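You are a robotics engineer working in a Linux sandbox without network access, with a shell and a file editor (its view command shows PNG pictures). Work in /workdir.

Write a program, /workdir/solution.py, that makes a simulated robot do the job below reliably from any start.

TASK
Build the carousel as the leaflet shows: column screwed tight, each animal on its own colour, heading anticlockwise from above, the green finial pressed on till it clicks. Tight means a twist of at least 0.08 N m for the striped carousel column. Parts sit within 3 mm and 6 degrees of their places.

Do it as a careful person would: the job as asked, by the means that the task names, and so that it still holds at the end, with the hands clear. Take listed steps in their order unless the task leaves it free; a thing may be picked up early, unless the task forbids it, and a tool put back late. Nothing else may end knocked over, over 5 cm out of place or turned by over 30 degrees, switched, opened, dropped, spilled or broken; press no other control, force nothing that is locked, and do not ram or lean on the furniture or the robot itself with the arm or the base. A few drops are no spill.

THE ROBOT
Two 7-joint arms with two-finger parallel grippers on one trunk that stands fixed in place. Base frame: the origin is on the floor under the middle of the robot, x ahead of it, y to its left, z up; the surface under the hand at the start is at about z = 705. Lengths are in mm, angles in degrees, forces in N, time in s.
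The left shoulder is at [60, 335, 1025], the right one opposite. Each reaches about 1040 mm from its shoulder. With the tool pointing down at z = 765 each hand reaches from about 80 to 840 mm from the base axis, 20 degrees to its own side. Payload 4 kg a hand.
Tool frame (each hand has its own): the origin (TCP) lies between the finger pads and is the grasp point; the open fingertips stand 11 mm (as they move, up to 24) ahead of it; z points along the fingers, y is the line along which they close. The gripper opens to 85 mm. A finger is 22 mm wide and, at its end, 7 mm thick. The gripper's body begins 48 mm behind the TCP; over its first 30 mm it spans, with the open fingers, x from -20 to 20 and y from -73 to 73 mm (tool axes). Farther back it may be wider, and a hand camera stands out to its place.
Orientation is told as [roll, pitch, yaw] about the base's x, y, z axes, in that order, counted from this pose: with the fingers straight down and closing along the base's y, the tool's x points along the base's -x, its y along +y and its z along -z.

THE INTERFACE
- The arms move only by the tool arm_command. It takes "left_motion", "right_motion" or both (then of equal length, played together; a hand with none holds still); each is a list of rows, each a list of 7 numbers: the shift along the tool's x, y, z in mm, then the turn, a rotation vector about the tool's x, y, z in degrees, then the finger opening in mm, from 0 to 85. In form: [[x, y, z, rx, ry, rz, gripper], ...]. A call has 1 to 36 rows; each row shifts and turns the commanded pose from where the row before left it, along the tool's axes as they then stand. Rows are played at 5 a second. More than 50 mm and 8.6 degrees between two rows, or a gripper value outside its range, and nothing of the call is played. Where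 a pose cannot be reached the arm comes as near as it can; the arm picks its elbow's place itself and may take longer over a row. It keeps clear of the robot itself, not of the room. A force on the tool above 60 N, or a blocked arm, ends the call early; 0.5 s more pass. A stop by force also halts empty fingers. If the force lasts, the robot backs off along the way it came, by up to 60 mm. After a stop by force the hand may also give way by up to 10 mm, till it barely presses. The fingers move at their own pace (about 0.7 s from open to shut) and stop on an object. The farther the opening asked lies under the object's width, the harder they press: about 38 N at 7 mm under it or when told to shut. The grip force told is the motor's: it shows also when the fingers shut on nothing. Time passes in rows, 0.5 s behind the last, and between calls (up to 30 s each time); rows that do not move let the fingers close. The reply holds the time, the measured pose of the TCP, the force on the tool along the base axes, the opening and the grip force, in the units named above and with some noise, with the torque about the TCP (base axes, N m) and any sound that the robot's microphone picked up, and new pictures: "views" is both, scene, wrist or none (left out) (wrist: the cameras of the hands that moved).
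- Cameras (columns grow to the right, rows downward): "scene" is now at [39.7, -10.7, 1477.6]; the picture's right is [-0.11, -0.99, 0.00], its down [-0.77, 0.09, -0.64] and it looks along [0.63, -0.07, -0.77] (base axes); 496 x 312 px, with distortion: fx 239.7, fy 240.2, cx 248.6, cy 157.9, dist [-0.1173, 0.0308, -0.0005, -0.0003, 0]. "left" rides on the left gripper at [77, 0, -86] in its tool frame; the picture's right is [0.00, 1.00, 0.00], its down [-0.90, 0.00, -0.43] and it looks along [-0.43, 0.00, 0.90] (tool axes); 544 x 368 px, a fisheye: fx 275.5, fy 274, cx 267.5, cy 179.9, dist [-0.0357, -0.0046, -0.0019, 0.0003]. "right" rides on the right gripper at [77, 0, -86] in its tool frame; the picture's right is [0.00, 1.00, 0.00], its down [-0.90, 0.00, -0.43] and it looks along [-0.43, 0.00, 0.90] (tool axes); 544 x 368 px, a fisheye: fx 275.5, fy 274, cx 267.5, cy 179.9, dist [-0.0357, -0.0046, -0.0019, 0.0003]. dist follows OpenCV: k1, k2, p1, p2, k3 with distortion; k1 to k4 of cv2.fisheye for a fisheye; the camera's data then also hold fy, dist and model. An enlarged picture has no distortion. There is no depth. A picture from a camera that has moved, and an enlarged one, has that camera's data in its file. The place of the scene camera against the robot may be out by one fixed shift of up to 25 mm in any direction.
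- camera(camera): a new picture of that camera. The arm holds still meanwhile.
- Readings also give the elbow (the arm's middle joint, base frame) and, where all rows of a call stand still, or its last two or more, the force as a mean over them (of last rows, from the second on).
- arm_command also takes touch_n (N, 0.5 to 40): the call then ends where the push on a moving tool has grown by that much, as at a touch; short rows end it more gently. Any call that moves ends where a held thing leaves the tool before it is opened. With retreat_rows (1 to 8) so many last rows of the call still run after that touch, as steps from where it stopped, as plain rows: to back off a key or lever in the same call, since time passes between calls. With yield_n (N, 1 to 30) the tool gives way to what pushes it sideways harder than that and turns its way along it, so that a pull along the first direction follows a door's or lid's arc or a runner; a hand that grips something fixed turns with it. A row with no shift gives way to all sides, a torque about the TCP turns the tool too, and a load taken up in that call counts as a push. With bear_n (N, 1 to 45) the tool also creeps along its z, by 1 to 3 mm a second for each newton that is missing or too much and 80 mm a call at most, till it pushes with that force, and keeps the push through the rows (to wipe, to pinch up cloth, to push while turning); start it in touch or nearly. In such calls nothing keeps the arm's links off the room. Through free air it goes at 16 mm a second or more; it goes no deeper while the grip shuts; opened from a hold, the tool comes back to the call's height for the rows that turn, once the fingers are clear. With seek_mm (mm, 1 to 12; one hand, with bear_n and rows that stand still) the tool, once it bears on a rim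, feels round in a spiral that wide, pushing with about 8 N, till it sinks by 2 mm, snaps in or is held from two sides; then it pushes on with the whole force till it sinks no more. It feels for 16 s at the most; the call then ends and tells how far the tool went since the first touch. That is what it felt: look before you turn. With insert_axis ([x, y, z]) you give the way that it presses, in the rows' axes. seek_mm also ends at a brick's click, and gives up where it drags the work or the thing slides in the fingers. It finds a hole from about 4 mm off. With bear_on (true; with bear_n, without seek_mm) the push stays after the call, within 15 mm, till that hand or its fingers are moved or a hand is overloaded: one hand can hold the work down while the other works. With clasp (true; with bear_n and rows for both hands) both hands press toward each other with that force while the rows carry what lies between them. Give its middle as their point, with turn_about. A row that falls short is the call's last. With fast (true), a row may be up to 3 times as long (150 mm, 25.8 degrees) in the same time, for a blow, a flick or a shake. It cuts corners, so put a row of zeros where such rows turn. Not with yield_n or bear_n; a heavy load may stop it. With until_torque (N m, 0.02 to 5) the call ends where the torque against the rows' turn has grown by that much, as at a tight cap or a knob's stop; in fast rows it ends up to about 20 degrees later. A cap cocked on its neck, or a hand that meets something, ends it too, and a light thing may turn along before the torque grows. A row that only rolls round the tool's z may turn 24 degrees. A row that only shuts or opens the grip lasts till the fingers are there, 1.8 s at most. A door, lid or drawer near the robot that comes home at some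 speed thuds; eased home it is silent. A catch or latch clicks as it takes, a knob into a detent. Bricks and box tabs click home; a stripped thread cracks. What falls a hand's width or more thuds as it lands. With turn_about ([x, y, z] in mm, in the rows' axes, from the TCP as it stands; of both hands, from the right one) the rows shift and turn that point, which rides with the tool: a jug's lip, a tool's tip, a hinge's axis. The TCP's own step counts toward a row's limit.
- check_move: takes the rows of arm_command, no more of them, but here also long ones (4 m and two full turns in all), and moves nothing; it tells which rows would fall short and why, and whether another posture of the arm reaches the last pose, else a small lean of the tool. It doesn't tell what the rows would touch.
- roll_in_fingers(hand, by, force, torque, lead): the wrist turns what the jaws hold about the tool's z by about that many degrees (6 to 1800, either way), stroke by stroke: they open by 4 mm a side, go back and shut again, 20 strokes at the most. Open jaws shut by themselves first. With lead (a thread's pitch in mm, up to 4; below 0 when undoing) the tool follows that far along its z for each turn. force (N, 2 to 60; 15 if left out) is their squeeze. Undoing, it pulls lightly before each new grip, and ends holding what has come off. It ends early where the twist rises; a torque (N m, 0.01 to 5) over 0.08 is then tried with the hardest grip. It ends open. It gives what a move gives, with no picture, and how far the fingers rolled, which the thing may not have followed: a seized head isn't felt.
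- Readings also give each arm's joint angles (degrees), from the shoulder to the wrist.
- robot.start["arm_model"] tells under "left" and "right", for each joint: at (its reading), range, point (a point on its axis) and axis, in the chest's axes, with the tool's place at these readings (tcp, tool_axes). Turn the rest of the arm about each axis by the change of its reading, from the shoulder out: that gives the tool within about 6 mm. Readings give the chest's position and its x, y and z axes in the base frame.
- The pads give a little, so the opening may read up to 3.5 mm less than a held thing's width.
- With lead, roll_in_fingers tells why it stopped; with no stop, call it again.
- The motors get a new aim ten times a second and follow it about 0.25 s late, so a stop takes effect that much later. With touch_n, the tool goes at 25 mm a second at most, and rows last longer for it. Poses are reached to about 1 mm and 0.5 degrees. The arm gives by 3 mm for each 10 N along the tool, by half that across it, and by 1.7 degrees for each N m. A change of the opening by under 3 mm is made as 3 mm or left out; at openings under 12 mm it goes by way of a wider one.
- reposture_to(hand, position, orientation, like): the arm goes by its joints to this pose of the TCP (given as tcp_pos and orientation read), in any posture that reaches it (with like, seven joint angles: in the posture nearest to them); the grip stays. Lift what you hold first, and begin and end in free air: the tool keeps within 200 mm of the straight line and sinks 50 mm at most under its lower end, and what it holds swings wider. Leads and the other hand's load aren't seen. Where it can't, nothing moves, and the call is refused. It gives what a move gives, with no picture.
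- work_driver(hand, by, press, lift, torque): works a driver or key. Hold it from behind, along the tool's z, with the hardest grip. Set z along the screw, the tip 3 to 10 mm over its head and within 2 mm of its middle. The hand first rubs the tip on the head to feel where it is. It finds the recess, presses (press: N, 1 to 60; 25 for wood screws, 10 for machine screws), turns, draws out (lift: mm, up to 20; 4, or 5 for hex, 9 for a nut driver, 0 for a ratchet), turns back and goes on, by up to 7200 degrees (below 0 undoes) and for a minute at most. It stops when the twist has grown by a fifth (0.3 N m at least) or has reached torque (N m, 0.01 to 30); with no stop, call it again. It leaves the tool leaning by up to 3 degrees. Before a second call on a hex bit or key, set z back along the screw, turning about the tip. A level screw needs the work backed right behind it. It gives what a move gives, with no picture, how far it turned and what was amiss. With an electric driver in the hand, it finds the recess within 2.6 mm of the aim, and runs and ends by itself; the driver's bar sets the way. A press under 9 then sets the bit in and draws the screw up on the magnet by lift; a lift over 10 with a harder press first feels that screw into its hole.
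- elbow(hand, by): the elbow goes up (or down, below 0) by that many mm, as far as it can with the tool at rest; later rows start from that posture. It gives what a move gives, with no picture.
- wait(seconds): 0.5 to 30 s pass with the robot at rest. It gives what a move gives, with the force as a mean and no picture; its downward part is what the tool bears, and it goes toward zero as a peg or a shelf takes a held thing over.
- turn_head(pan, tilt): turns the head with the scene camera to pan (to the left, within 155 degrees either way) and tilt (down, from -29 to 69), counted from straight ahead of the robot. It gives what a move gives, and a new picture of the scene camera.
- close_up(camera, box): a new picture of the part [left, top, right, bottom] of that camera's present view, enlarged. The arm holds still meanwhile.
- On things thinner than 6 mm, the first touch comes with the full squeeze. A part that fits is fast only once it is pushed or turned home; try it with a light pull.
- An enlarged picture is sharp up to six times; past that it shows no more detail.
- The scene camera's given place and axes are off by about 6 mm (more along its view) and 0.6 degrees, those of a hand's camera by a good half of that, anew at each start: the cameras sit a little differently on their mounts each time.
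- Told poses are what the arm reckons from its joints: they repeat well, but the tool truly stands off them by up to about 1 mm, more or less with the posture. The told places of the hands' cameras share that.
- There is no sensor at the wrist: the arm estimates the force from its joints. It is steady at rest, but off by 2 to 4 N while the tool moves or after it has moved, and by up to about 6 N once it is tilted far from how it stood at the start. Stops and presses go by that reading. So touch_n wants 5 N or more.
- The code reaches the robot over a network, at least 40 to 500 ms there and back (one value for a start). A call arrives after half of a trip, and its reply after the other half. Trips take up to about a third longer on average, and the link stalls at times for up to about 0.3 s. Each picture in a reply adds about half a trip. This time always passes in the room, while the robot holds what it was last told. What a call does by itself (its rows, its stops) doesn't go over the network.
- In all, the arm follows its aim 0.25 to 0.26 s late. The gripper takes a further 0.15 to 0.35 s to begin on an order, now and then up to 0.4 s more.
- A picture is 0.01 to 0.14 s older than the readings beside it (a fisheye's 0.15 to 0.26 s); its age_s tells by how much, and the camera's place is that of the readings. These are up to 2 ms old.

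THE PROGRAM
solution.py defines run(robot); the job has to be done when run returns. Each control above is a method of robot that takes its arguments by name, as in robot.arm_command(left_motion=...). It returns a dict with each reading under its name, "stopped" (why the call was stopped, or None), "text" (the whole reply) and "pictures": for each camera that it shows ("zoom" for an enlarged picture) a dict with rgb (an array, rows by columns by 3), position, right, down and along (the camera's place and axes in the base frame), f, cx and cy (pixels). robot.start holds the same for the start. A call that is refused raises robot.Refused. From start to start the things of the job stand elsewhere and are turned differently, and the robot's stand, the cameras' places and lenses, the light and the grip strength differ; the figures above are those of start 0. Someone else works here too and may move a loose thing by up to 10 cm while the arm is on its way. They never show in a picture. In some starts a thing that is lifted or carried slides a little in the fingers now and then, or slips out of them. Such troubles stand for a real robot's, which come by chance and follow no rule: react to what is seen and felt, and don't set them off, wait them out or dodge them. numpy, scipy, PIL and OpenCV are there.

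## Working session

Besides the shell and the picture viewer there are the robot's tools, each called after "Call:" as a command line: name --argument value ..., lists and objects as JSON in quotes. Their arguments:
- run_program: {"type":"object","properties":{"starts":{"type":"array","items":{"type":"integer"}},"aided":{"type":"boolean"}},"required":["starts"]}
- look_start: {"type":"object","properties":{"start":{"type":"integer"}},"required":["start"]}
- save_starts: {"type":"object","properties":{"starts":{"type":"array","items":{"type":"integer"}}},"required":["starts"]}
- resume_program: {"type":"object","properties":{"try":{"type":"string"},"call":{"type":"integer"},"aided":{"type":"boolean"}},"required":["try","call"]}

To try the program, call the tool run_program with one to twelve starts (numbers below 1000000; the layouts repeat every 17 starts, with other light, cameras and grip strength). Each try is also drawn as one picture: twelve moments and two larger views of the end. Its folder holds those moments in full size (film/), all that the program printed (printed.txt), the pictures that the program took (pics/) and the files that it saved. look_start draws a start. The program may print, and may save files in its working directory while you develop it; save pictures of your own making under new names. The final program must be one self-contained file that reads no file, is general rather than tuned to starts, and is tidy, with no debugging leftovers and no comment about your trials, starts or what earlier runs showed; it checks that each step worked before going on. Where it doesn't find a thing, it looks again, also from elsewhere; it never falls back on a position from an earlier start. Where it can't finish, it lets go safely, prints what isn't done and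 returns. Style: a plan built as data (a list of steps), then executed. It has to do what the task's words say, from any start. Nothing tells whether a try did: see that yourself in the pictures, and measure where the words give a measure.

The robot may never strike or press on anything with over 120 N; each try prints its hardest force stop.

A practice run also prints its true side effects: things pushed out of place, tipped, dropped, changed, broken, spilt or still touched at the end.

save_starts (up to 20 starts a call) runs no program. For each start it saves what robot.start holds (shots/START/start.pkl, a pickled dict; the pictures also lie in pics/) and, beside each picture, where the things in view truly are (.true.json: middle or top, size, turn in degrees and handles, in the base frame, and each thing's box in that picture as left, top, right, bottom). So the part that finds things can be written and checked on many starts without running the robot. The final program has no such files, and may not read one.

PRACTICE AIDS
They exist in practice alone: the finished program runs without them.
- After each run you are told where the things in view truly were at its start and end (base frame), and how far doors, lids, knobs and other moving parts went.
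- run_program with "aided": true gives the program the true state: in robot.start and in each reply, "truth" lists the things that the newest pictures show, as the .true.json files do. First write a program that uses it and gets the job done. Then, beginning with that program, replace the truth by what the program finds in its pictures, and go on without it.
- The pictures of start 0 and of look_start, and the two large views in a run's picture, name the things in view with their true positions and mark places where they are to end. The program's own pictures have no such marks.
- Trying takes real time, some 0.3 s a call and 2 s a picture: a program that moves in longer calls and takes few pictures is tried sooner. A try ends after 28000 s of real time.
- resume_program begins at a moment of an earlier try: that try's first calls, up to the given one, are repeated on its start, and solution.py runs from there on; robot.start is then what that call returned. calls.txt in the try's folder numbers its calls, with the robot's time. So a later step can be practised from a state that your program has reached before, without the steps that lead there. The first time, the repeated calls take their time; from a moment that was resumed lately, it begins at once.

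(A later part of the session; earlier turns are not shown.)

```bash
cd /workdir/dev; cat g_job.py
```

```text
# -------------------------------------------------------------------------------------------- looking

def good(found):
    return found.share > 0.6 and found.count >= 35


def best_of(fits):
    return max(fits, key=lambda found: found.share * found.count, default=Fit(None, 0, 0))


def best_way_round(part, refine, poses):
    """The best of the fits from some poses, and from the twin of the best one."""
    found = best_of(map(refine, poses))
    return best_of([found, refine(found.pose @ upright(0 * Z, part.twin))]) if part.twin and found.count else found


def fit_held(shape, shot, pose, tool):
    """Fits a part in the fingers; it counts as slid down, or as swung, only if that suits much better."""
    closing, up, pivot = tool[:3, 1], clear_way(tool), apply(tool, 15 * Z)
    pads = frame(pivot, np.stack([np.cross(closing, up), closing, up], 1))
    found = fit(shape, [shot], pose, [0.3, 0.6, 1, 0.7, 0.2, 1], about=pads)
    for turns, spread, margin in (([0], [0.3, 0.6, 2, 0.7, 0.2, 1], 1), (range(-42, 43, 3), [3, 0.6, 3, 2, 3, 4], 1.3)):
        poses = [turned(pose, by * closing, pivot) for by in turns]
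        guesses = search(shape, shot, poses, np.outer(np.arange(-20, 8, 1.5), up), blur=2)[:3]
        slid = best_of(fit(shape, [shot], guess, spread, about=pads) for _, guess in guesses)
        found = slid if slid.count > 1.12 * found.count and slid.share > margin * found.share else found
    return found


class Surveyor:
    """Moves the hands about, and keeps the world up to date from their cameras."""

    STATIONS = [(580, 290, 180), (620, 420, 150), (620, 150, 210), (680, 290, 240), (560, 290, 110)]  # x, |y|, yaw

    def __init__(self, robot):
        self.arms = [Arm(robot, side) for side in ('left', 'right')]
        self.world = World(self.arms)

    def travel(self, arm, goal):
        for _ in range(2):
            if max(apart(arm.pose, goal)) < 1.5 and abs(arm.opening - arm.gap) < 3:
                return
            route = self.world.route(arm, goal)
            if not arm.follow(route + route[-1:] * 2):
                raise Trouble(f'the {arm.side} hand was stopped on its way')
            if max(apart(arm.pose, goal)) < 4:
                return
        raise Trouble(f'the {arm.side} hand did not get there')

    def park(self, arm):
        if apart(arm.pose, arm.rest)[0] > 30:
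            self.travel(arm, arm.rest)

    def go(self, arm, goal):
        """Brings a hand to a pose, with the other one out of its way."""
        for other in self.arms:
            if other is not arm:
                self.park(other)
        self.travel(arm, goal)

    def overlook(self, arm, station):
        x, y, yaw = station
        arm.gap = 85
        self.go(arm, arm.drawn_in(arm.aimed([x, arm.sign * y, TABLE_Z], attitude(arm.sign * yaw, 22), 430)))

    def picture(self, arm, name, pose, margin=10):
        """A picture enlarged on a part, which knows what may hide the part."""
        shape = PARTS[name].shape
        shot = arm.shot(apply(pose, shape.centre), shape.radius + margin)
        shot.blockers += self.world.blockers(name)
        if arm.holds not in (None, name):
            shot.blockers.append((PARTS[arm.holds].shape, arm.pose @ arm.held))
        return shot

    def refine(self, name, shots, guess):
        """Fits a loose part; it is taken to rest flat unless a tilt suits the pictures much better."""
        shape = PARTS[name].shape
        flat = fit(shape, shots, self.world.rested(name, guess), [4, 4, 0.4, 0.3, 0.3, 6], 4)
        free = fit(shape, shots, guess, [4, 4, 4, 8, 8, 8], 4 * PARTS[name].coarse)
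        return max(flat, free._replace(count=free.count / 1.3), key=lambda found: found.count)

    def guesses(self, name, shot, point, reach, step):
        """The ways in which a part may rest near a point, with their scores; the best come first."""
        part, base = PARTS[name], [*point[:2], self.world.ground(point, name)]
        return search(part.shape, shot, [shifted(rest, base) for rest in part.rests], grid(reach, step), max(step - 1, 2.5))

    def recognise(self, name, shots, pose, reach):
        """The best fit near a pose, which may have the part the wrong way round."""
        guesses = self.guesses(name, shots[-1], apply(pose, PARTS[name].shape.centre), reach, 2.5)[:3]
        return best_way_round(PARTS[name], lambda guess: self.refine(name, shots, guess), [pose] + [g for _, g in guesses])

    def spot(self, arm, name, shot):
        """Looks for a part in a picture of the table, and makes sure of it in one enlarged on it."""
        world, shape, y = self.world, PARTS[name].shape, shot.camera[1, 3]
        shot.blockers = shot.blockers[:1] + world.blockers(name)
        (front, back), ranked = world.depth(), []
        for paint, height, size in PARTS[name].blotches:
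            for point in shot.spots(paint, (front, y - 400, TABLE_Z + 6 + height), (back, y + 400), size, 6):
                ranked += self.guesses(name, shot, point, 0.4 * shape.radius + 6, 3 * PARTS[name].coarse)[:1]
        DEBUG.spots(name, shot, ranked)
        ranked = [guess for guess in ranked if guess[0] > 0.07 and not world.taken(name, guess[1])]
        for _, pose in sorted(ranked, key=lambda guess: -guess[0])[:2]:
            found = self.recognise(name, [self.picture(arm, name, pose, 15)], pose, 8)
            DEBUG.fit(name, [DEBUG.last], found, 'spotted')
            if good(found) and not world.taken(name, found.pose):
                world.loose[name] = found.pose
                return True
        return False

    def scan(self, arm, names, near=None, thorough=False):
        """Looks for parts from where the hand is: near a point or in its tray, then all over; returns those not found."""
        areas = [(self.world.trays[arm.side][:3, 3] if near is None else near, 160), (None, None)]
        if thorough:
            xs = np.array(self.world.depth()) + [100, -120]
            areas = [(np.array([x, arm.pose[1, 3] + y, TABLE_Z]), 150) for y in (0, -250, 250) for x in xs]
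        for area in areas:
            if names:
                shot = arm.shot(*area)
                names = [name for name in names if not self.spot(arm, name, shot)]
        return names

    def find(self, names, arms):
        """Looks over the table, from one station after another, till all the parts are found."""
        for station, arm in product(self.STATIONS, arms):
            self.overlook(arm, station)
            names = self.scan(arm, names, thorough=station not in self.STATIONS[:2])
            if not names:
                return
        raise Trouble('not found: ' + ', '.join(names))

    def find_again(self):
        """Looks for what has gone astray: first under the hand that was last at work."""
        arms = sorted(self.arms, key=lambda arm: -apart(arm.pose, arm.rest)[0])
        near = arms[0].pose[:3, 3] * [1, 1, 0] + TABLE_Z * Z
        self.overlook(arms[0], (near[0], arms[0].sign * near[1], 180))
        if self.scan(arms[0], self.world.missing(), near):
            self.find(self.world.missing(), arms)

    def find_tray(self, arm):
        poses = [upright([640, arm.sign * 290, TABLE_Z], yaw) for yaw in range(-24, 25, 4)]
        for station in self.STATIONS:
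            self.overlook(arm, station)
            shot = arm.shot()
            guesses = search(RIM, shot, poses, grid(170, 5), blur=5)[:3]
            found = best_of(fit(RIM, [shot], pose, [9, 9, 0.3, 0.1, 0.1, 4], 9) for _, pose in guesses)
            DEBUG.fit('tray', [shot], found)
            if found.share > 0.38:
                self.world.trays[arm.side] = upright([*found.pose[:2, 3], TABLE_Z], heading(found.pose))
                return
        raise Trouble(f'the {arm.side} tray is not found')

    def calibrate(self, arm, name):
        """Finds how the camera sits on the hand, from views of one part from all round."""
        shape, pose = PARTS[name].shape, self.world.rested(name, self.world.loose[name])
        centre, shots = apply(pose, shape.centre), []
        for yaw, *view in ((250, 280), (180, 300, 10, 28), (180, 300, 10, -28), (100, 280), (25, 280), (25, 420)):
            tools = [arm.aimed(centre, attitude(arm.sign * yaw, pitch), *view) for pitch in (10, 0, 25, -10, -25, 35)]
            tools = [tool for tool in tools if arm.strain(tool) < np.inf and self.world.gaps(tool, 85, []).min() > 10]
            if tools:
                self.go(arm, tools[0])
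                shots.append(self.picture(arm, name, pose, 22))
        correction = arm.correction.copy()
        for _ in range(2):
            pose = fit(shape, shots, pose, [10, 10, 0.3, 0.2, 0.2, 5], 10, mount=correction).pose
        fits = [fit(shape, [shot], pose, [0.1] * 6, 1) for shot in shots]
        DEBUG.calibrated(arm, name, shots, pose, correction, fits)
        if len(fits) < 4 or not all(map(good, fits)):
            raise Trouble(f'the views of the {name} do not agree')
        arm.correction, self.world.loose[name] = correction, pose

    def measure(self, arm, name, near):
        """Takes a close look at a loose part, and a second one from elsewhere if it does not rest flat."""
        world, shots = self.world, []
        for _ in range(2):
            pose = world.loose[name]
            self.go(arm, world.viewpoint(arm, name, pose, near, shots))
            shots.append(self.picture(arm, name, pose, 25))
            found = self.recognise(name, shots, pose, 20)
            DEBUG.fit(name, shots, found, 'measured')
            if not good(found) or world.taken(name, found.pose):
                del world.loose[name]
                raise Trouble(f'the {name} is not where it was')
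            world.loose[name] = found.pose
            if max(apart(found.pose, world.rested(name, found.pose))) < 1.5:
                return

    def seated(self, arm, name, reach=3, rise=0.2):
        """Fits a part near its seat on the carousel; a pole may lean in its hole."""
        part, seat = PARTS[name], self.world.seat(name)
        shot = self.picture(arm, name, seat, reach + 8)
        if name in POLES:
            turns, shifts, spread = [0 * Z, *3 * radial(np.arange(0, 360, 45))], grid(0, 1), [0.5, 0.5, 0.3, 2, 2, 1]
        else:
            turns, shifts, spread = np.outer(part.yaws, Z), grid(reach, 3), [3, 3, rise, rise / 3, rise / 3, 6]
        guesses = search(part.shape, shot, [seat @ frame(axes=rot(turn)) for turn in turns], shifts, blur=2)[:2]
        found = best_way_round(part, lambda pose: fit(part.shape, [shot], pose, spread, about=pose), [g for _, g in guesses])
        DEBUG.fit(name, [shot], found, 'seated')
        return found

    def sight(self, arm, near=None, name=None, spoilt=()):
        """Measures where the carousel stands and how it is turned: from here, or with a good view of a part."""
        world = self.world
        mark = next(mark for mark in ('canopy', 'platform', 'foot') if mark in world.built)
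        for _ in range(4):
            if near is not None:
                self.go(arm, world.viewpoint(arm, name or mark, world.seat(name or mark), near, spoilt))
            found = self.seated(arm, mark, 9)
            if good(found):
                return world.set_hub(mark, found.pose)
            found, near = self.seated(arm, mark, 120), arm.pose
            if found.share > 0.4:
                world.set_hub(mark, found.pose)
            spoilt = [arm.view()]
        raise Trouble(f'the {mark} is not where it was')

    def lean(self, arm, name, near):
        """How far the top of a pole stands off its place."""
        self.sight(arm, near, name)
        for _ in range(3):
            found = self.seated(arm, name)
            if good(found):
                return (apply(found.pose, 100 * Z) - apply(self.world.seat(name), 100 * Z)) * [1, 1, 0]
            self.go(arm, self.world.viewpoint(arm, name, self.world.seat(name), arm.pose, [arm.view()]))
        raise Trouble(f'the {name} does not show')

    def gauge(self, arm):
        """Measures how the held part sits in the fingers."""
        name, pose = arm.holds, arm.pose @ arm.taken
        shot = self.picture(arm, name, arm.pose @ arm.held, 20)
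        if name in POLES:  # too dark between the pads to be trusted
            shot.blockers.append((Hand(0), arm.pose))
        found = fit_held(PARTS[name].shape, shot, pose, arm.pose)
        DEBUG.held(arm, shot, found)
        if good(found):
            arm.held = inv(arm.pose) @ found.pose


# -------------------------------------------------------------------------------------------- building

DITHERS = [0 * Z, *1.2 * radial(np.array([0, 180, 90, 270])), 0 * Z, *2.3 * radial(np.arange(30, 360, 60))]


class Builder(Surveyor):
    """The steps of the job."""

    def set_up(self, side):
        """Finds the tray on one side, and calibrates that hand's camera on the big part in it."""
        world, arm = self.world, self.arms[side == 'right']
        name = {'left': 'platform', 'right': 'canopy'}[side]
        world.loose.pop(name, None)
        self.find_tray(arm)
        self.find([name], [arm])
        self.calibrate(arm, name)
        self.find_tray(arm)
        if side == 'right':
            world.loose.update(zip(POLES, world.holes()))
        self.scan(arm, [name for name in world.missing() if name not in POLES])

    def begin(self, name):
        """Finds what is still missing; the part named is the carousel's first."""
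        world = self.world
        if world.missing():
            self.find(world.missing(), self.arms[::-1])
        world.set_hub(name, world.loose.pop(name))
        world.built.append(name)

    def take(self, name, move):
        """Lifts a part that has just been measured."""
        world, arm, shape = self.world, move.arm, PARTS[name].shape
        pose = world.loose[name]
        tool = pose @ move.grasp
        rise = world.headroom(tool, move.gap, apply(pose, shape.skin)) * clear_way(tool)
        arm.gap = move.gap
        self.go(arm, shifted(tool, rise))
        shot = self.picture(arm, name, pose)
        found = fit(shape, [shot], pose, [1, 1, 0.2, 0.05, 0.05, 2])
        DEBUG.fit(name, [shot], found, 'hover')
        if not good(found):
            raise Trouble(f'the {name} is not as it was')
        world.loose[name], tool = found.pose, found.pose @ move.grasp
        world.failed.append((name, pose @ move.grasp))
        if not arm.follow(arm.path(shifted(tool, rise)) + arm.path(tool, shifted(tool, rise), 10) + [tool], touch_n=9):
            raise Trouble(f'the fingers met something beside the {name}')
        arm.grip(0)
        if not -5 < arm.opening - move.width < 3:
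            arm.grip(move.gap)
            raise Trouble(f'the fingers did not shut on the {name} as they should')
        world.failed.pop()
        for each in self.arms:
            each.heard = ''
        arm.source = world.loose.pop(name)
        arm.holds, arm.held, arm.width = name, inv(arm.pose) @ arm.source, move.width
        arm.held[1, 3] = inv(move.grasp)[1, 3]  # the pads centre what they shut on
        arm.taken = arm.held
        arm.shift(35 * Z, step=12)

    def lower(self, arm, place, way, force=7):
        """Takes the held part through offsets from a place till it touches; how high it then is."""
        poses = [arm.pose]
        for offset in way:
            poses += arm.path(shifted(place @ inv(arm.held), offset), poses[-1], 10)
        arm.follow(poses[1:], touch_n=force)
        return (arm.pose @ arm.held - place)[2, 3]

    def release(self, arm):
        name, shape = arm.holds, PARTS[arm.holds].shape
        if arm.force[2] > 3:
            arm.shift(0.3 * (arm.force[2] - 2) * Z)
        pose, arm.holds = arm.pose @ arm.held, None
        arm.grip(arm.width + 10)
        arm.shift(self.world.headroom(arm.pose, arm.gap, apply(pose, shape.skin)) * clear_way(arm.pose))
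        return name, pose

    def set_down(self, arm, place):
        """Puts the held part down at a place off the carousel."""
        self.go(arm, shifted(place, 30 * Z) @ inv(arm.held))
        self.gauge(arm)
        for dither in DITHERS[:5]:
            if self.lower(arm, place, [dither + 25 * Z, dither - 8 * Z]) < 8:
                break
        name, pose = self.release(arm)
        self.world.loose[name] = pose

    def insert(self, arm):
        """Puts the held part on its seat and lets go of it."""
        world, name, part = self.world, arm.holds, PARTS[arm.holds]

        def delivery():
            target = world.delivery(arm, world.seats(name))
            if target is None:
                raise Trouble(f'the {name} can not be brought to its place in this grip')
            return shifted(target.pose, part.proud * Z)
        free = part.entry - part.proud
        for dither in DITHERS:
            near, lean = shifted(delivery() @ inv(arm.held), (free + HOVER) * Z), 0 * Z
            if name in ANIMALS:
                lean = self.lean(arm, POLES[list(ANIMALS).index(name)], near)
            else:
                self.sight(arm, near)
            for _ in range(3):
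                self.gauge(arm)
                place = shifted(delivery(), dither)
                hover = shifted(place @ inv(arm.held), lean + (free + HOVER) * Z)
                if max(apart(arm.pose, hover)) < 5:
                    break
                self.go(arm, hover)
            way = [lean + (free + 4) * Z, lean + (free - 6) * Z, np.clip(free - 14, 0.5, 40) * Z, -part.overrun * Z]
            try:
                height = self.lower(arm, place, way)
                if 2.5 < height < max(free - 8, 0.7 * free):  # it has begun to go on
                    height = self.lower(arm, place, [-part.overrun / 2 * Z], 14)
                DEBUG.lowered(arm, place, height)
                if -6 < height < part.home:
                    return self.release(arm)
            finally:
                if not arm.holds:  # even one that slipped may have landed in its place
                    world.built.append(name)
                    if name == 'platform':
                        world.set_hub(name, place)
            arm.shift((free + HOVER - height) * Z)
        raise Trouble(f'the {name} does not go on')

    def check(self, arm, name):
        """Makes sure by a picture that a part sits in its place; if it does not, it counts as loose again."""
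        world, part, spoilt = self.world, PARTS[name], []
        for attempt in range(4):
            self.sight(arm, arm.pose if attempt else None, name, spoilt[1:])
            found = self.seated(arm, name, rise=3)
            spoilt.append(arm.view())
            if good(found):
                miss = inv(world.seat(name)) @ found.pose
                turn = abs(wrap(heading(miss), part.period)) if part.period else 0
                if norm(miss[:2, 3]) < 2.5 and -2.5 < miss[2, 3] < part.proud + 3 and max(turn, tilt(miss)) < 4.5:
                    return
        world.built.remove(name)
        if good(found):
            world.loose[name] = found.pose
        raise Trouble(f'the {name} does not sit right')

    def choose(self, name):
        """The move that takes a part to its seat, or else to a place from which the way on is easier."""
        world, now = self.world, self.world.loose[name]

        def onward(pose):
            return world.transfer(name, pose, world.seats(name, turning=name in ANIMALS))

        def righted(pose, then=None):
            return world.transfer(name, pose, world.clearings(name), then)
        move = onward(now) or righted(now, onward) or world.transfer(name, now, world.clearings(name, now), righted)
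        if move is None:
            del world.loose[name]
            raise Trouble(f'no grasp takes the {name} to its place')
        DEBUG.chose(name, move)
        return move

    def put(self, name):
        world, measured_by = self.world, None
        for _ in range(12):
            arm = min(self.arms, key=lambda arm: (arm.holds != name, arm.pose[2, 3]))
            if arm.holds == name:
                self.insert(arm)
            if name in world.built:
                return self.check(arm, name)
            if world.missing():
                self.find_again()
            move = self.choose(name)
            turn = 0 if move.target.hub is None else wrap(heading(move.target.hub) - heading(world.hub))
            if turn:
                self.steer(POLES, turn)
            elif move.arm is not measured_by:
                self.measure(move.arm, name, world.loose[name] @ move.grasp)
                measured_by = move.arm
            else:
                self.take(name, move)
                if move.target.hub is None:
                    self.set_down(move.arm, move.target.pose)
                    measured_by = None
        raise Trouble(f'no way is found to fetch the {name}')

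    def steer(self, poles, turn):
        """Pinches the top of one of the poles, sets it upright and leads it round, which turns the platform."""
        world = self.world

        def plan(name, closing=None):
            hubs = [world.hub @ upright(0 * Z, by) for by in np.linspace(0, turn, 1 + int(np.ceil(abs(turn) / 6)))]
            return world.touch_plan([apply(world.seat(name, hub), 90 * Z) for hub in hubs], hubs, 8, name, closing)
        name = min(poles, key=lambda pole: plan(pole).cost + 30 * (list(ANIMALS)[POLES.index(pole)] in world.built))
        touch = plan(name)
        if touch.arm is None:
            raise Trouble('no hand can lead a pole')
        lean = self.lean(touch.arm, name, shifted(touch.tools[0], 30 * Z))
        _, arm, tools = plan(name, unit(lean) if norm(lean) > 2 else None)
        arm.gap = 20
        self.go(arm, shifted(tools[0], lean + 25 * Z))
        if not arm.move(shifted(tools[0], lean), 10, touch_n=7):
            raise Trouble(f'the fingers met the top of the {name}')
        arm.grip(0)
        hub = world.hub
        for first in range(0, len(tools), 3):
            piece = tools[first:first + 3]
            arm.follow(piece + piece[-1:])
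            world.hub = hub @ upright(0 * Z, turn * (first + len(piece) - 1) / max(len(tools) - 1, 1))
            found = self.seated(arm, 'platform', 12)
            if good(found) and max(apart(found.pose, world.seat('platform'))) > 5:  # the foot is being dragged
                world.set_hub('platform', found.pose)
                break
        arm.grip(20)
        arm.shift(30 * Z)
        self.sight(arm, arm.pose)

    def straighten(self, name):
        """Sets a pole upright, so that it meets its hole in the canopy."""
        for _ in range(3):
            arm = min(self.arms, key=lambda arm: norm(self.world.hub[:3, 3] - arm.shoulder))
            if norm(self.lean(arm, name, arm.pose)) < 1.8:
                return
            self.steer([name], 0)

    def screw(self, name):
        """Turns the column down till the twist rises, bearing on it so that the foot stays."""
        world, twists = self.world, []

        def tool(arm, height):
            point = apply(world.seat(name), height * Z)
            return frame(point, attitude(bearing(point - arm.shoulder) + 330))

        def stroke():
            self.sight(arm)
            twists.append(arm.torque[2])
            arm.move(tool(arm, 70), 10, touch_n=9)
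            twists.append(arm.torque[2])
            arm.grip(0)
            arm.play(np.zeros((4, 6)), bear_n=18)
            twists.append(arm.torque[2])
            for step in range(1, 22):
                ease = 0.07 * arm.force[:2] @ arm.pose[:2, :2]  # a sideways push would shove the foot along
                arm.play([[*ease, 0, 0, 0, 7], [0, 0, 0, 0, 0, 7]], bear_n=18)
                twists.append(arm.torque[2])
                rise = np.array(twists[-2:]) - np.median(twists[:-2])
                if rise.min() > 0.25 or rise[-1] > 0.45:
                    return True
            return False
        arm = min(self.arms, key=lambda arm: arm.strain(turned(tool(arm, 77), -150 * Z, world.hub[:3, 3])))
        self.sight(arm, tool(arm, 140))
        arm.gap = 40
        self.go(arm, tool(arm, 79))
        for _ in range(7):
            tight = stroke()
            DEBUG.say(' twists', *np.round(twists[-24:], 2))
            arm.shift(0.25 * max(arm.force[2], 0) * Z)
            arm.grip(40)
            arm.shift((tool(arm, 79) - arm.pose)[2, 3] * Z)
            if tight:
                break
            arm.play([[0, 0, 0, 0, 0, -21]] * 14)
        else:
            raise Trouble('the column does not get tight')
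        self.sight(arm, arm.pose, name)
        found = self.seated(arm, name, rise=3)
        if good(found) and (found.pose - world.seat(name))[2, 3] > 2.5:
            raise Trouble('the column is not down yet')

    def press(self, name):
        """Pushes the finial down with the shut fingertips till it clicks."""
        world = self.world

        def plan():
            touch = world.touch_plan([apply(world.seat(name), PARTS[name].shape.section[:, 1].max() * Z)], [world.hub], 0, name)
            if touch.arm is None:
                raise Trouble(f'no hand can press the {name}')
            return touch.arm, touch.tools[0]
        arm, tool = plan()
        self.sight(arm, shifted(tool, 30 * Z))
        arm, tool = plan()
        arm.gap = 0
        self.go(arm, shifted(tool, 20 * Z))
        arm.move(shifted(tool, -3 * Z), 5, touch_n=6)
        while not self.clicked() and arm.force[2] < 49 and arm.pose[2, 3] > tool[2, 3] - 4:
            arm.shift(-1.5 * Z)
        arm.shift(45 * Z)
        if not self.clicked():
            raise Trouble(f'the {name} did not click')
        self.check(arm, name)

    def clicked(self):
        return any('snap' in arm.heard for arm in self.arms)

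    def clear(self, _=None):
        for arm in sorted(self.arms, key=lambda arm: arm.pose[2, 3]):
            self.park(arm)

    def recover(self):
        """Frees the hands: a held part goes to a clear place in a tray, or back to where it came from."""
        world = self.world
        for arm in self.arms:
            if arm.holds:
                back = Target(arm.source, 0, None)
                places = [back] * (arm.source[2, 3] < TABLE_Z + 20) + world.clearings(arm.holds)
                self.set_down(arm, (places and world.delivery(arm, places) or back).pose)


# ----------------------------------------------------------------------------------------------- plan

PLAN = [
    (Builder.set_up, 'left', 'the left tray surveyed'),
    (Builder.set_up, 'right', 'the right tray surveyed'),
    (Builder.begin, 'foot', 'all parts found'),
    (Builder.put, 'ring', 'the ring on the axle'),
    (Builder.put, 'platform', 'the platform on the ring'),
    (Builder.put, 'column', 'the column on the stud'),
    (Builder.screw, 'column', 'the column screwed tight'),
    *[(Builder.put, pole, f'the {pole} in its hole') for pole in POLES],
    *[(Builder.put, name, f'the {name} on its colour') for name in ANIMALS],
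    *[(Builder.put, name, f'the {name} still heading right') for name in ANIMALS],
    *[(Builder.straighten, pole, f'the {pole} set upright') for pole in POLES],
    (Builder.put, 'canopy', 'the canopy on the poles'),
    (Builder.put, 'finial', 'the finial on the spindle'),
    (Builder.press, 'finial', 'the finial pressed home'),
    (Builder.clear, None, 'the hands clear'),
]
ATTEMPTS = 8


def attempt(builder, robot, skill, subject, title):
    """Carries out one step, starting over after trouble; false if it can not be done."""
    for count in range(ATTEMPTS):
        try:
            if count % 2 == 0:
                builder.recover()
            skill(builder, subject)
            return True
        except (Trouble, robot.Refused) as trouble:
            print(f'Trouble with {title}: {trouble}')
    return False


def run(robot):
    builder = Builder(robot)
    DEBUG.begin(builder, robot)
    for index, step in enumerate(PLAN):
        if DEBUG.step(index, step[2]): return
        if not attempt(builder, robot, *step):
            print('Not done: ' + '; '.join(title for _, _, title in PLAN[index:-1]))
            attempt(builder, robot, *PLAN[-1])
            return
    print('The carousel is built.')
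```

```bash
cd /workdir/dev; cat e_arm.py f_world.py
```

```text
# ----------------------------------------------------------------------------------------------- arm

class Trouble(Exception):
    """A step did not go as it should."""


def camera_pose(picture):
    axes = np.array([picture['right'], picture['down'], picture['along']], float).T
    return frame(picture['position'], Rotation.from_matrix(axes).as_matrix())


def tool_yaw(poses):
    """The tool's turn about the vertical that is left once its lean is taken out."""
    x, z = poses[..., :3, 0], poses[..., :3, 2]
    return bearing(-x - x[..., 2:] / (1.0001 - z[..., 2:]) * z)


def clear_way(tool):
    """The steepest way up that keeps the pads in their planes."""
    return unit(Z - tool[2, 1] * tool[:3, 1])


class Arm:
    UPPER, FORE, WRIST = 421, 314, 309.5  # shoulder to elbow, elbow to wrist, wrist to TCP
    LONGEST, SHORTEST = 728, 290  # from the shoulder to the wrist

    def __init__(self, robot, side):
        self.robot, self.side, self.sign = robot, side, 1 if side == 'left' else -1
        self.shoulder = np.array([60, 335 * self.sign, 1025])
        self.rest = frame([370, 520 * self.sign, 980], attitude(200 * self.sign))
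        self.heard = ''
        self.read(robot.start)
        self.gap = min(self.opening, 85)
        self.lens = robot.start['pictures'][side]
        self.told_mount, self.correction = inv(self.pose) @ camera_pose(self.lens), np.eye(4)
        self.holds = None  # the part in the fingers
        self.held, self.taken = None, None  # its pose there: as last measured, and as it was taken
        self.width, self.source = None, None  # its width, and where it came from

    @property
    def mount(self):
        return self.told_mount @ self.correction

    def read(self, reply):
        def reading(name):
            return np.array(reply[f'{self.side}_{name}'], float)
        turn = Rotation.from_euler('xyz', reading('orientation'), degrees=True).as_matrix()
        self.pose, self.opening = frame(reading('tcp_pos'), turn @ DOWN), float(reading('opening'))
        self.force, self.torque, self.joints = reading('contact_force'), reading('ft_torque'), reading('joint angles')
        self.heard += ''.join(line for line in reply['text'].splitlines() if line.startswith('heard'))
        return reply

    def wrist(self, poses):
        return poses[..., :3, 3] - self.WRIST * poses[..., :3, 2] - self.shoulder

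    def roll(self, poses):
        """About what the last joint reads."""
        return wrap(160 - self.sign * (tool_yaw(poses) - bearing(self.wrist(poses)))) + 20

    def strain(self, poses):
        """A cost for how awkward poses are to the arm; infinite out of its reach."""
        wrist = self.wrist(poses)
        span = norm(wrist, axis=-1)
        slope = np.arcsin(wrist[..., 2] / span) - np.arccos(
            np.clip((span ** 2 + self.FORE ** 2 - self.UPPER ** 2) / (2 * span * self.FORE), -1, 1))
        forearm = np.cos(slope)[..., None] * radial(bearing(wrist)) + np.sin(slope)[..., None] * Z
        bend, roll = angle_between(forearm, poses[..., :3, 2]), abs(self.roll(poses))
        across = -self.sign * poses[..., 1, 3]
        cost = (angle_between(poses[..., :3, 2], -Z) + 0.05 * roll + 0.5 * np.maximum(roll - 140, 0)
                + 0.4 * np.maximum(span - 695, 0) + np.maximum(30 - bend, 0) + 0.5 * np.maximum(across - 150, 0))
        reached = (span < self.LONGEST) & (span > self.SHORTEST) & (bend > 12) & (bend < 112) & (across < 300)
        return np.where(reached, cost, np.inf)

    def aimed(self, point, axes, distance, above=0, aside=0):
        """The pose with these axes that has a point at a distance from the camera, at angles off its middle."""
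        return frame(point - axes @ apply(self.mount, distance * rot([above, aside, 0]) @ Z), axes)

    def drawn_in(self, pose):
        """The pose, moved level toward the shoulder if it is out of reach."""
        wrist = self.wrist(pose)
        excess = norm(wrist[:2]) - np.sqrt((self.LONGEST - 3) ** 2 - wrist[2] ** 2)
        return shifted(pose, -max(excess, 0) * radial(bearing(wrist)))

    def path(self, end, start=None, step=45.0):
        """Poses along the straight line, with the turn taken the way that the last joint allows."""
        start = self.pose if start is None else start
        yaw, lean, end_lean = tool_yaw(start), swing(-Z, start[:3, 2]), swing(-Z, end[:3, 2])
        turn, shift = wrap(tool_yaw(end) - yaw), end[:3, 3] - start[:3, 3]
        if abs(turn) > 25:
            roll = self.joints[6] + wrap(self.roll(start) - self.joints[6])
            roll -= self.sign * (turn - wrap(bearing(self.wrist(end)) - bearing(self.wrist(start))))
            turn -= self.sign * 360 * round((self.roll(end) - roll) / 360)
        count = int(np.ceil(max(norm(shift) / step, np.hypot(turn, norm(end_lean - lean)) / 8.1, 1)))
        return [frame(start[:3, 3] + t * shift, rot(lean + t * (end_lean - lean)) @ attitude(yaw + t * turn))
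                for t in np.arange(1, count + 1) / count]

    def play(self, rows, **options):
        """Plays rows of a shift and a turn; false if the call was stopped."""
        rows = [[*map(float, row), float(self.gap)] for row in rows]
        for first in range(0, len(rows), 36):
            reply = self.read(self.robot.arm_command(**{f'{self.side}_motion': rows[first:first + 36]}, **options))
            DEBUG.call(self, reply, len(rows), options)
            if self.holds and self.opening < max(self.width - 9, 2):
                self.holds = None
                raise Trouble('it slipped out of the fingers')
            if reply['stopped']:
                return False
        return True

    def follow(self, poses, **options):
        steps = [inv(a) @ b for a, b in zip([self.pose] + poses, poses)]
        return self.play([[*step[:3, 3], *rotvec(step[:3, :3])] for step in steps], **options)

    def move(self, pose, step=45.0, **options):
        return self.follow(self.path(pose, step=step), **options)

    def shift(self, shift, step=25.0, **options):
        return self.move(shifted(self.pose, shift), step, **options)

    def grip(self, gap):
        self.gap = float(np.clip(gap, 0, 85))
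        self.play(np.zeros((1, 6)))

    def view(self):
        return View(self.lens, self.pose @ self.mount)

    def shot(self, centre=None, radius=None):
        """A picture from the hand's camera: the whole view, or enlarged on a ball."""
        if centre is None:
            picture = self.robot.camera(camera=self.side)['pictures'][self.side]
        else:
            view = self.view()
            half = np.clip(radius * view.scale(centre) * 1.05, 45, 180)
            middle = np.clip(view.project(centre), half, view.size - half)
            box = [*map(float, middle - half), *map(float, middle + half)]
            picture = self.robot.close_up(camera=self.side, box=box)['pictures']['zoom']
        told = camera_pose(picture)
        aim = (self.pose @ self.told_mount)[:3, :3].T @ told[:3, :3]
        shot = Shot(picture, told @ frame(axes=aim.T) @ self.correction, aim)
        shot.blockers = [(Hand(round(self.opening)), self.pose)]
        DEBUG.shot(self, shot)
        return shot


# --------------------------------------------------------------------------------- world and planning

HOVER = 22  # how far above the way into its seat a part is held to be measured

Target = namedtuple('Target', 'pose cost hub')  # where a part may go, and how the carousel has to stand for it
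Move = namedtuple('Move', 'cost arm grasp width gap target')  # gap: the opening with which the hand comes down
Touch = namedtuple('Touch', 'cost arm tools')


class World:
    """What is known of the things on the table, and the choice of moves among them."""

    def __init__(self, arms):
        self.arms = arms
        self.loose, self.built, self.hub = {}, [], np.eye(4)  # poses of loose parts; the carousel's parts and frame
        self.trays = {}
        self.failed = []  # (part, tool pose) of grasps that did not work

    def missing(self):
        return [name for name in PARTS if name not in [*self.loose, *self.built, *(arm.holds for arm in self.arms)]]

    def set_hub(self, name, pose):
        """Takes the carousel's frame from the pose of one of its parts."""
        turn = wrap(heading(pose) - heading(self.hub), PARTS[name].period) if PARTS[name].period else 0
        self.hub = upright([*pose[:2, 3], TABLE_Z], heading(self.hub) + turn)

    def pose(self, name, hub=None):
        return self.seat(name, hub) if name in self.built else self.loose[name]

    def seat(self, name, hub=None):
        return (self.hub if hub is None else hub) @ PARTS[name].seat

    def depth(self):
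        """From where to where ahead the parts lie; farther back stand the leaflet and the other toys."""
        middles = [pose[0, 3] for pose in self.trays.values()]
        return min(middles, default=0) - 190, max(middles, default=1000) + 170

    def rack(self):
        return self.trays['right'] @ upright([0, 105, 6])

    def bodies(self, skip=None, hub=None):
        """Shapes and poses of all that stands on the table."""
        names = [name for name in [*self.loose, *self.built] if name != skip]
        trays = [(shape, pose) for pose in self.trays.values() for shape in (RIM, TRAY_FLOOR)]
        return ([(PARTS[name].shape, self.pose(name, hub)) for name in names] + trays
                + ([(RACK, self.rack())] if 'right' in self.trays else []))

    def holes(self):
        return [self.rack() @ upright(x * X) for x in (-75, -25, 25, 75)]

    def ground(self, point, name):
        """The height of what a part would rest on there; the poles reach through the rack."""
        line = np.array([[*point[:2], z] for z in np.arange(TABLE_Z, TABLE_Z + 140, 0.5)])
        supports = [TRAY_FLOOR] + [RACK] * (name not in POLES)
        supports += [PARTS[other].shape for other in ('foot', 'platform', 'canopy') if other in self.built]
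        return max([TABLE_Z] + [line[shape.distance(apply(inv(pose), line)) < 0.2, 2].max(initial=0)
                                for shape, pose in self.bodies() if shape in supports])

    def rested(self, name, pose):
        """The pose laid flat on the ground, in the nearest way that the part can rest."""
        part, up = PARTS[name], pose[2, :3]
        ups = [rest[2, :3] for rest in part.rests]
        if not part.period:
            ups = [norm(other[:2]) * radial(bearing(up)) + other[2] * Z for other in ups]
        centre = apply(pose, part.shape.centre)
        pose = turned(pose, swing(pose[:3, :3] @ max(ups, key=up.dot), Z), centre)
        return shifted(pose, (self.ground(centre, name) - apply(pose, part.shape.skin)[:, 2].min()) * Z)

    def taken(self, name, pose):
        """Whether a part at this pose would lie deep in another one."""
        skin = apply(pose, PARTS[name].shape.skin)
        depths = [shape.distance(apply(inv(other), skin)) for shape, other in self.blockers(name) if shape is not RACK]
        return any((depth < -4).mean() > 0.03 or (depth < 3).mean() > 0.4 for depth in depths)

    @staticmethod
    def headroom(tool, opening, points):
        """How far a hand has to rise for its fingertips to be clear above some points."""
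        return max(points[:, 2].max() + 8 - apply(tool, Hand(round(opening)).corners)[:, 2].min(), 25)

    def gaps(self, tool, opening, bodies, load=np.zeros((0, 3))):
        """The room between a hand (with the points of its load) and the table, the back and each body near it."""
        hand = Hand(round(opening))
        points = apply(tool, np.vstack([hand.corners, load]))
        low, high = points.min(0), points.max(0)
        floor = TABLE_Z + 120 * bool(self.missing())  # a part that is not found yet may stand anywhere
        gaps = [low[2] - floor, self.depth()[1] - (points[:, 0] - 0.45 * (points[:, 2] - TABLE_Z)).max()]
        for shape, pose in bodies:
            centre = apply(pose, shape.centre)
            if norm(centre - np.clip(centre, low, high)) < shape.radius + 30:
                skin = apply(pose, shape.skin)
                skin = skin[((skin > low - 30) & (skin < high + 30)).all(1)]
                gaps.append(min(shape.distance(apply(inv(pose), points)).min(),
                                hand.distance(apply(inv(tool), skin)).min(initial=30)))
        return np.array(gaps)

    def crowding(self, tool, width, gap, name, pose, hub=None):
        """A cost for how little room the hand has at a part, open and shut; infinite if too little."""
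        shut = tool @ frame((fingertip(width) - fingertip(width + 6)) * Z)
        cost = 0
        for hand in ((shut, width + 6), (tool, gap)):
            gaps = self.gaps(*hand, self.bodies(name, hub))
            if gaps.min() < 2.2 or self.gaps(*hand, [(PARTS[name].shape, pose)]).min() < 1.8:
                return np.inf
            cost += np.maximum(10 - gaps, 0).sum()
        return cost

    def deepest(self, name, pose, grasp):
        """A grasp with the widest opening and the deepest bite that there is room for: its cost, pose and opening."""
        def crowding(bite, gap):
            return self.crowding(pose @ grasp.pose @ frame(bite * Z), grasp.width, gap, name, pose)
        failures = sum(part == name and apart(tool, pose @ grasp.pose)[1] < 25 for part, tool in self.failed)
        for gap, cramped in ((grasp.width + 13, 0), (grasp.width + 7, 25)):
            if grasp.bites and crowding(grasp.bites[-1][0], gap) < np.inf:
                for bite, length in grasp.bites:
                    cost = crowding(bite, gap) + 2 * max(12 - length, 0) + 40 * failures + cramped
                    if cost < np.inf:
                        return cost, grasp.pose @ frame(bite * Z), gap
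        return np.inf, None, None

    @staticmethod
    def strain(arm, tools, rise):
        """The strain of reaching tools from above."""
        return np.maximum(arm.strain(tools), arm.strain(shifted(tools, rise * Z)))

    def transfer(self, name, pose, targets, accept=None):
        """The cheapest move that takes a part from a pose to one of the targets in one grasp, or None."""
        part = PARTS[name]
        grasps = np.array([grasp.pose for grasp in part.grasps])
        goals = np.array([target.pose for target in targets])[None] @ grasps[:, None]
        costs = np.array([self.strain(arm, pose @ grasps, 35)[:, None] + self.strain(arm, goals, part.entry + HOVER)
                          for arm in self.arms]) + [target.cost for target in targets]
        costs += 40 * np.array([grasp.width == 20 for grasp in part.grasps])[:, None]  # by the cheeks only if need be
        deepest = lru_cache(None)(lambda g: self.deepest(name, pose, part.grasps[g]))
        accepted = lru_cache(None)(lambda t: accept is None or accept(targets[t].pose))
        best, checks = Move(np.inf, *[None] * 5), 0
        for a, g, t in zip(*np.unravel_index(np.argsort(costs, axis=None), costs.shape)):
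            if costs[a, g, t] >= best.cost or checks > (60 if best.arm else 1500):
                break
            cost, grasp, gap = deepest(g)
            if cost + costs[a, g, t] < best.cost:
                target, width, checks = targets[t], part.grasps[g].width, checks + 1
                cost += costs[a, g, t]
                cost += self.crowding(target.pose @ grasp, width, width + 10, name, target.pose, target.hub)
                if cost < best.cost and accepted(t):
                    best = Move(cost, self.arms[a], grasp, width, gap, target)
        return best if best.arm else None

    def delivery(self, arm, targets):
        """The cheapest target for the part that an arm holds, or None."""
        tools = np.array([target.pose for target in targets]) @ inv(arm.held)
        costs = self.strain(arm, tools, PARTS[arm.holds].entry + HOVER) + [target.cost for target in targets]
        costs += [0.03 * abs(arm.roll(tool) - arm.roll(arm.pose)) for tool in tools]
        for t in np.argsort(costs)[:40]:
            if costs[t] < np.inf:
                gaps = self.gaps(tools[t], arm.width + 10, self.bodies())
                costs[t] += 2 * np.maximum(10 - gaps, 0).sum() if gaps.min() > 1 else np.inf
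        t = min(np.argsort(costs)[:40], key=lambda t: costs[t])
        return targets[t] if costs[t] < np.inf else None

    def seats(self, name, turning=False):
        """The part's places on the carousel; with turning, also those that a turn of the platform gives."""
        hubs = [(self.hub @ upright(0 * Z, by), 30 + abs(by) / 10) for by in range(-150, 181, 30) if by and turning]
        return [Target(self.seat(name, hub) @ upright(0 * Z, turn), cost, hub)
                for hub, cost in [(self.hub, 0)] + hubs for turn in PARTS[name].turns]

    def clearings(self, name, like=np.eye(4)):
        """Places for a part on free, flat ground in the trays: upright, or resting as it does in the pose like."""
        if name in POLES and tilt(like) < 45:
            return [Target(hole @ upright(0 * Z, yaw), 0, None) for hole in self.holes() for yaw in range(0, 360, 30)
                    if all(apart(hole, pose)[0] > 10 for pose in self.loose.values())]
        rest = PARTS[name].rest(0 * Z, rotvec(self.rested(name, like)[:3, :3]))
        reach = norm(apply(rest, PARTS[name].shape.skin)[:, :2], axis=1).max()
        others = np.vstack([apply(pose, body.skin) for body, pose in self.bodies(name) if body is not TRAY_FLOOR])
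        spots = np.vstack([apply(pose, grid(90, 30) + 6 * Z) for pose in self.trays.values()])
        room = np.array([norm(others[:, :2] - spot[:2], axis=1).min() for spot in spots]) - reach
        costs = np.maximum(45 - room, 0) + norm(spots - self.hub[:3, 3], axis=1) / 15 + np.where(room > 8, 0, np.inf)
        chosen = []
        for k in np.argsort(costs):
            if costs[k] < np.inf and all(norm(spots[k] - spots[j]) > 80 for j in chosen):
                chosen.append(k)
        return [Target(upright(spots[k], yaw) @ rest, costs[k], None) for k in chosen[:6] for yaw in range(0, 360, 30)]

    def load(self, arm):
        return apply(arm.held, PARTS[arm.holds].shape.skin[::3]) if arm.holds else np.zeros((0, 3))

    def route(self, arm, goal):
        """Poses that lead to a goal: straight if there is room, else up, across and down."""
        bodies, load, opening = self.bodies(), self.load(arm), max(arm.opening, arm.gap)

        def room(pose):
            return self.gaps(pose, opening, bodies, load).min()
        for rise in range(-30, 300, 30):
            level = max(arm.pose[2, 3], goal[2, 3]) + rise
            start, end = (pose if rise < 0 else arm.drawn_in(shifted(pose, (level - pose[2, 3]) * Z))
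                          for pose in (arm.pose, goal))
            if all(room(pose) > 18 for pose in [start] + arm.path(end, start, step=20)):
                break
        legs = [arm.path(start), arm.path(end, start), arm.path(goal, end)]
        return [arm.drawn_in(pose) for leg in legs[:2] for pose in leg + leg[-1:]] + legs[2]

    def viewpoint(self, arm, name, pose, near, unlike=()):
        """A pose of the tool, close to the pose near, from which a part shows well, and not as in the views unlike."""
        part, mount = PARTS[name], arm.mount
        centre, distance = apply(pose, part.shape.centre), 175 + 1.2 * part.shape.radius
        attitudes = [near[:3, :3]] + [attitude(*angles) for angles in product(range(0, 360, 30), (-15, 0, 15, 30, 45))]
        aims = product(attitudes, (1, 1.2, 1.5), (0, 12, 24), (0, 25, -25) if arm.holds else [0])
        options = []
        for tool in [near] + [arm.aimed(centre, axes, far * distance, *gaze) for axes, far, *gaze in aims]:
            sight = centre - apply(tool, mount[:3, 3])
            slant, (shift, turn) = angle_between(sight, -Z), apart(tool, near)
            edgewise = part.shape.width and abs(unit(sight) @ pose[:3, 1]) < 0.28  # head and tail then look alike
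            fresh = all(angle_between(sight, centre - view.camera[:3, 3]) > 28 for view in unlike)
            if part.aslant <= slant < 50 and fresh and not edgewise:
                cost = shift / 45 + turn / 8 + 8 * max(norm(sight) / distance - 1, 0) + max(slant - 32, 0) / 4
                if arm.holds:  # what it holds is to stay well over the table
                    cost += max(self.depth()[0] + 110 - (tool @ arm.held)[0, 3], 0) / 6
                options.append((cost + arm.strain(tool) / 15, tool))
        bodies, load, best = self.bodies(), self.load(arm), (np.inf, None)
        for cost, tool in sorted(options, key=lambda option: option[0]):
            if cost >= best[0]:
                break
            if self.gaps(tool, max(arm.opening, arm.gap), bodies, load).min() > 22:
                view = View(arm.lens, tool @ mount)
                view.blockers = [(Hand(round(max(arm.gap, arm.opening * bool(arm.holds)))), tool)] + self.blockers(name)
                view.blockers += [(PARTS[arm.holds].shape, tool @ arm.held)] if arm.holds else []
                seen = view.sees(apply(pose, part.shape.edges[view.facing(part.shape, pose, 70), 0]))
                best = min(best, (cost + 80 * (1 - seen.mean()) ** 2 / part.coarse, tool), key=lambda option: option[0])
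        if best[1] is None:
            raise Trouble(f'the {arm.side} hand finds no view of the {name}')
        return best[1]

    def blockers(self, name):
        return [(shape, pose) for shape, pose in self.bodies(name) if shape not in (RIM, TRAY_FLOOR)]

    def touch_plan(self, tips, hubs, width, skip, closing=None):
        """The arm and its poses, all turned alike, that bring the fingertips to each of tips in turn."""
        options = []
        for arm, yaw, pitch in product(self.arms, range(0, 360, 15), (0, 6, -6, 12, -12, 18, -18, 25, -25)):
            axes = attitude(yaw, pitch)
            tools = np.array([frame(tip - fingertip(width) * axes[:, 2], axes) for tip in tips])
            across = 0 if closing is None else 8 * abs(closing @ np.cross(axes[:, 1], Z))
            options.append((self.strain(arm, tools, 20).max() + across, arm, tools))
        for cost, arm, tools in sorted(options, key=lambda option: option[0]):
            if cost < np.inf and all(self.gaps(tool, width + 12, self.bodies(skip, hub)).min() > 5
                                     for tool, hub in list(zip(tools, hubs))[::2]):
                return Touch(cost, arm, list(tools))
        return Touch(np.inf, None, None)
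```

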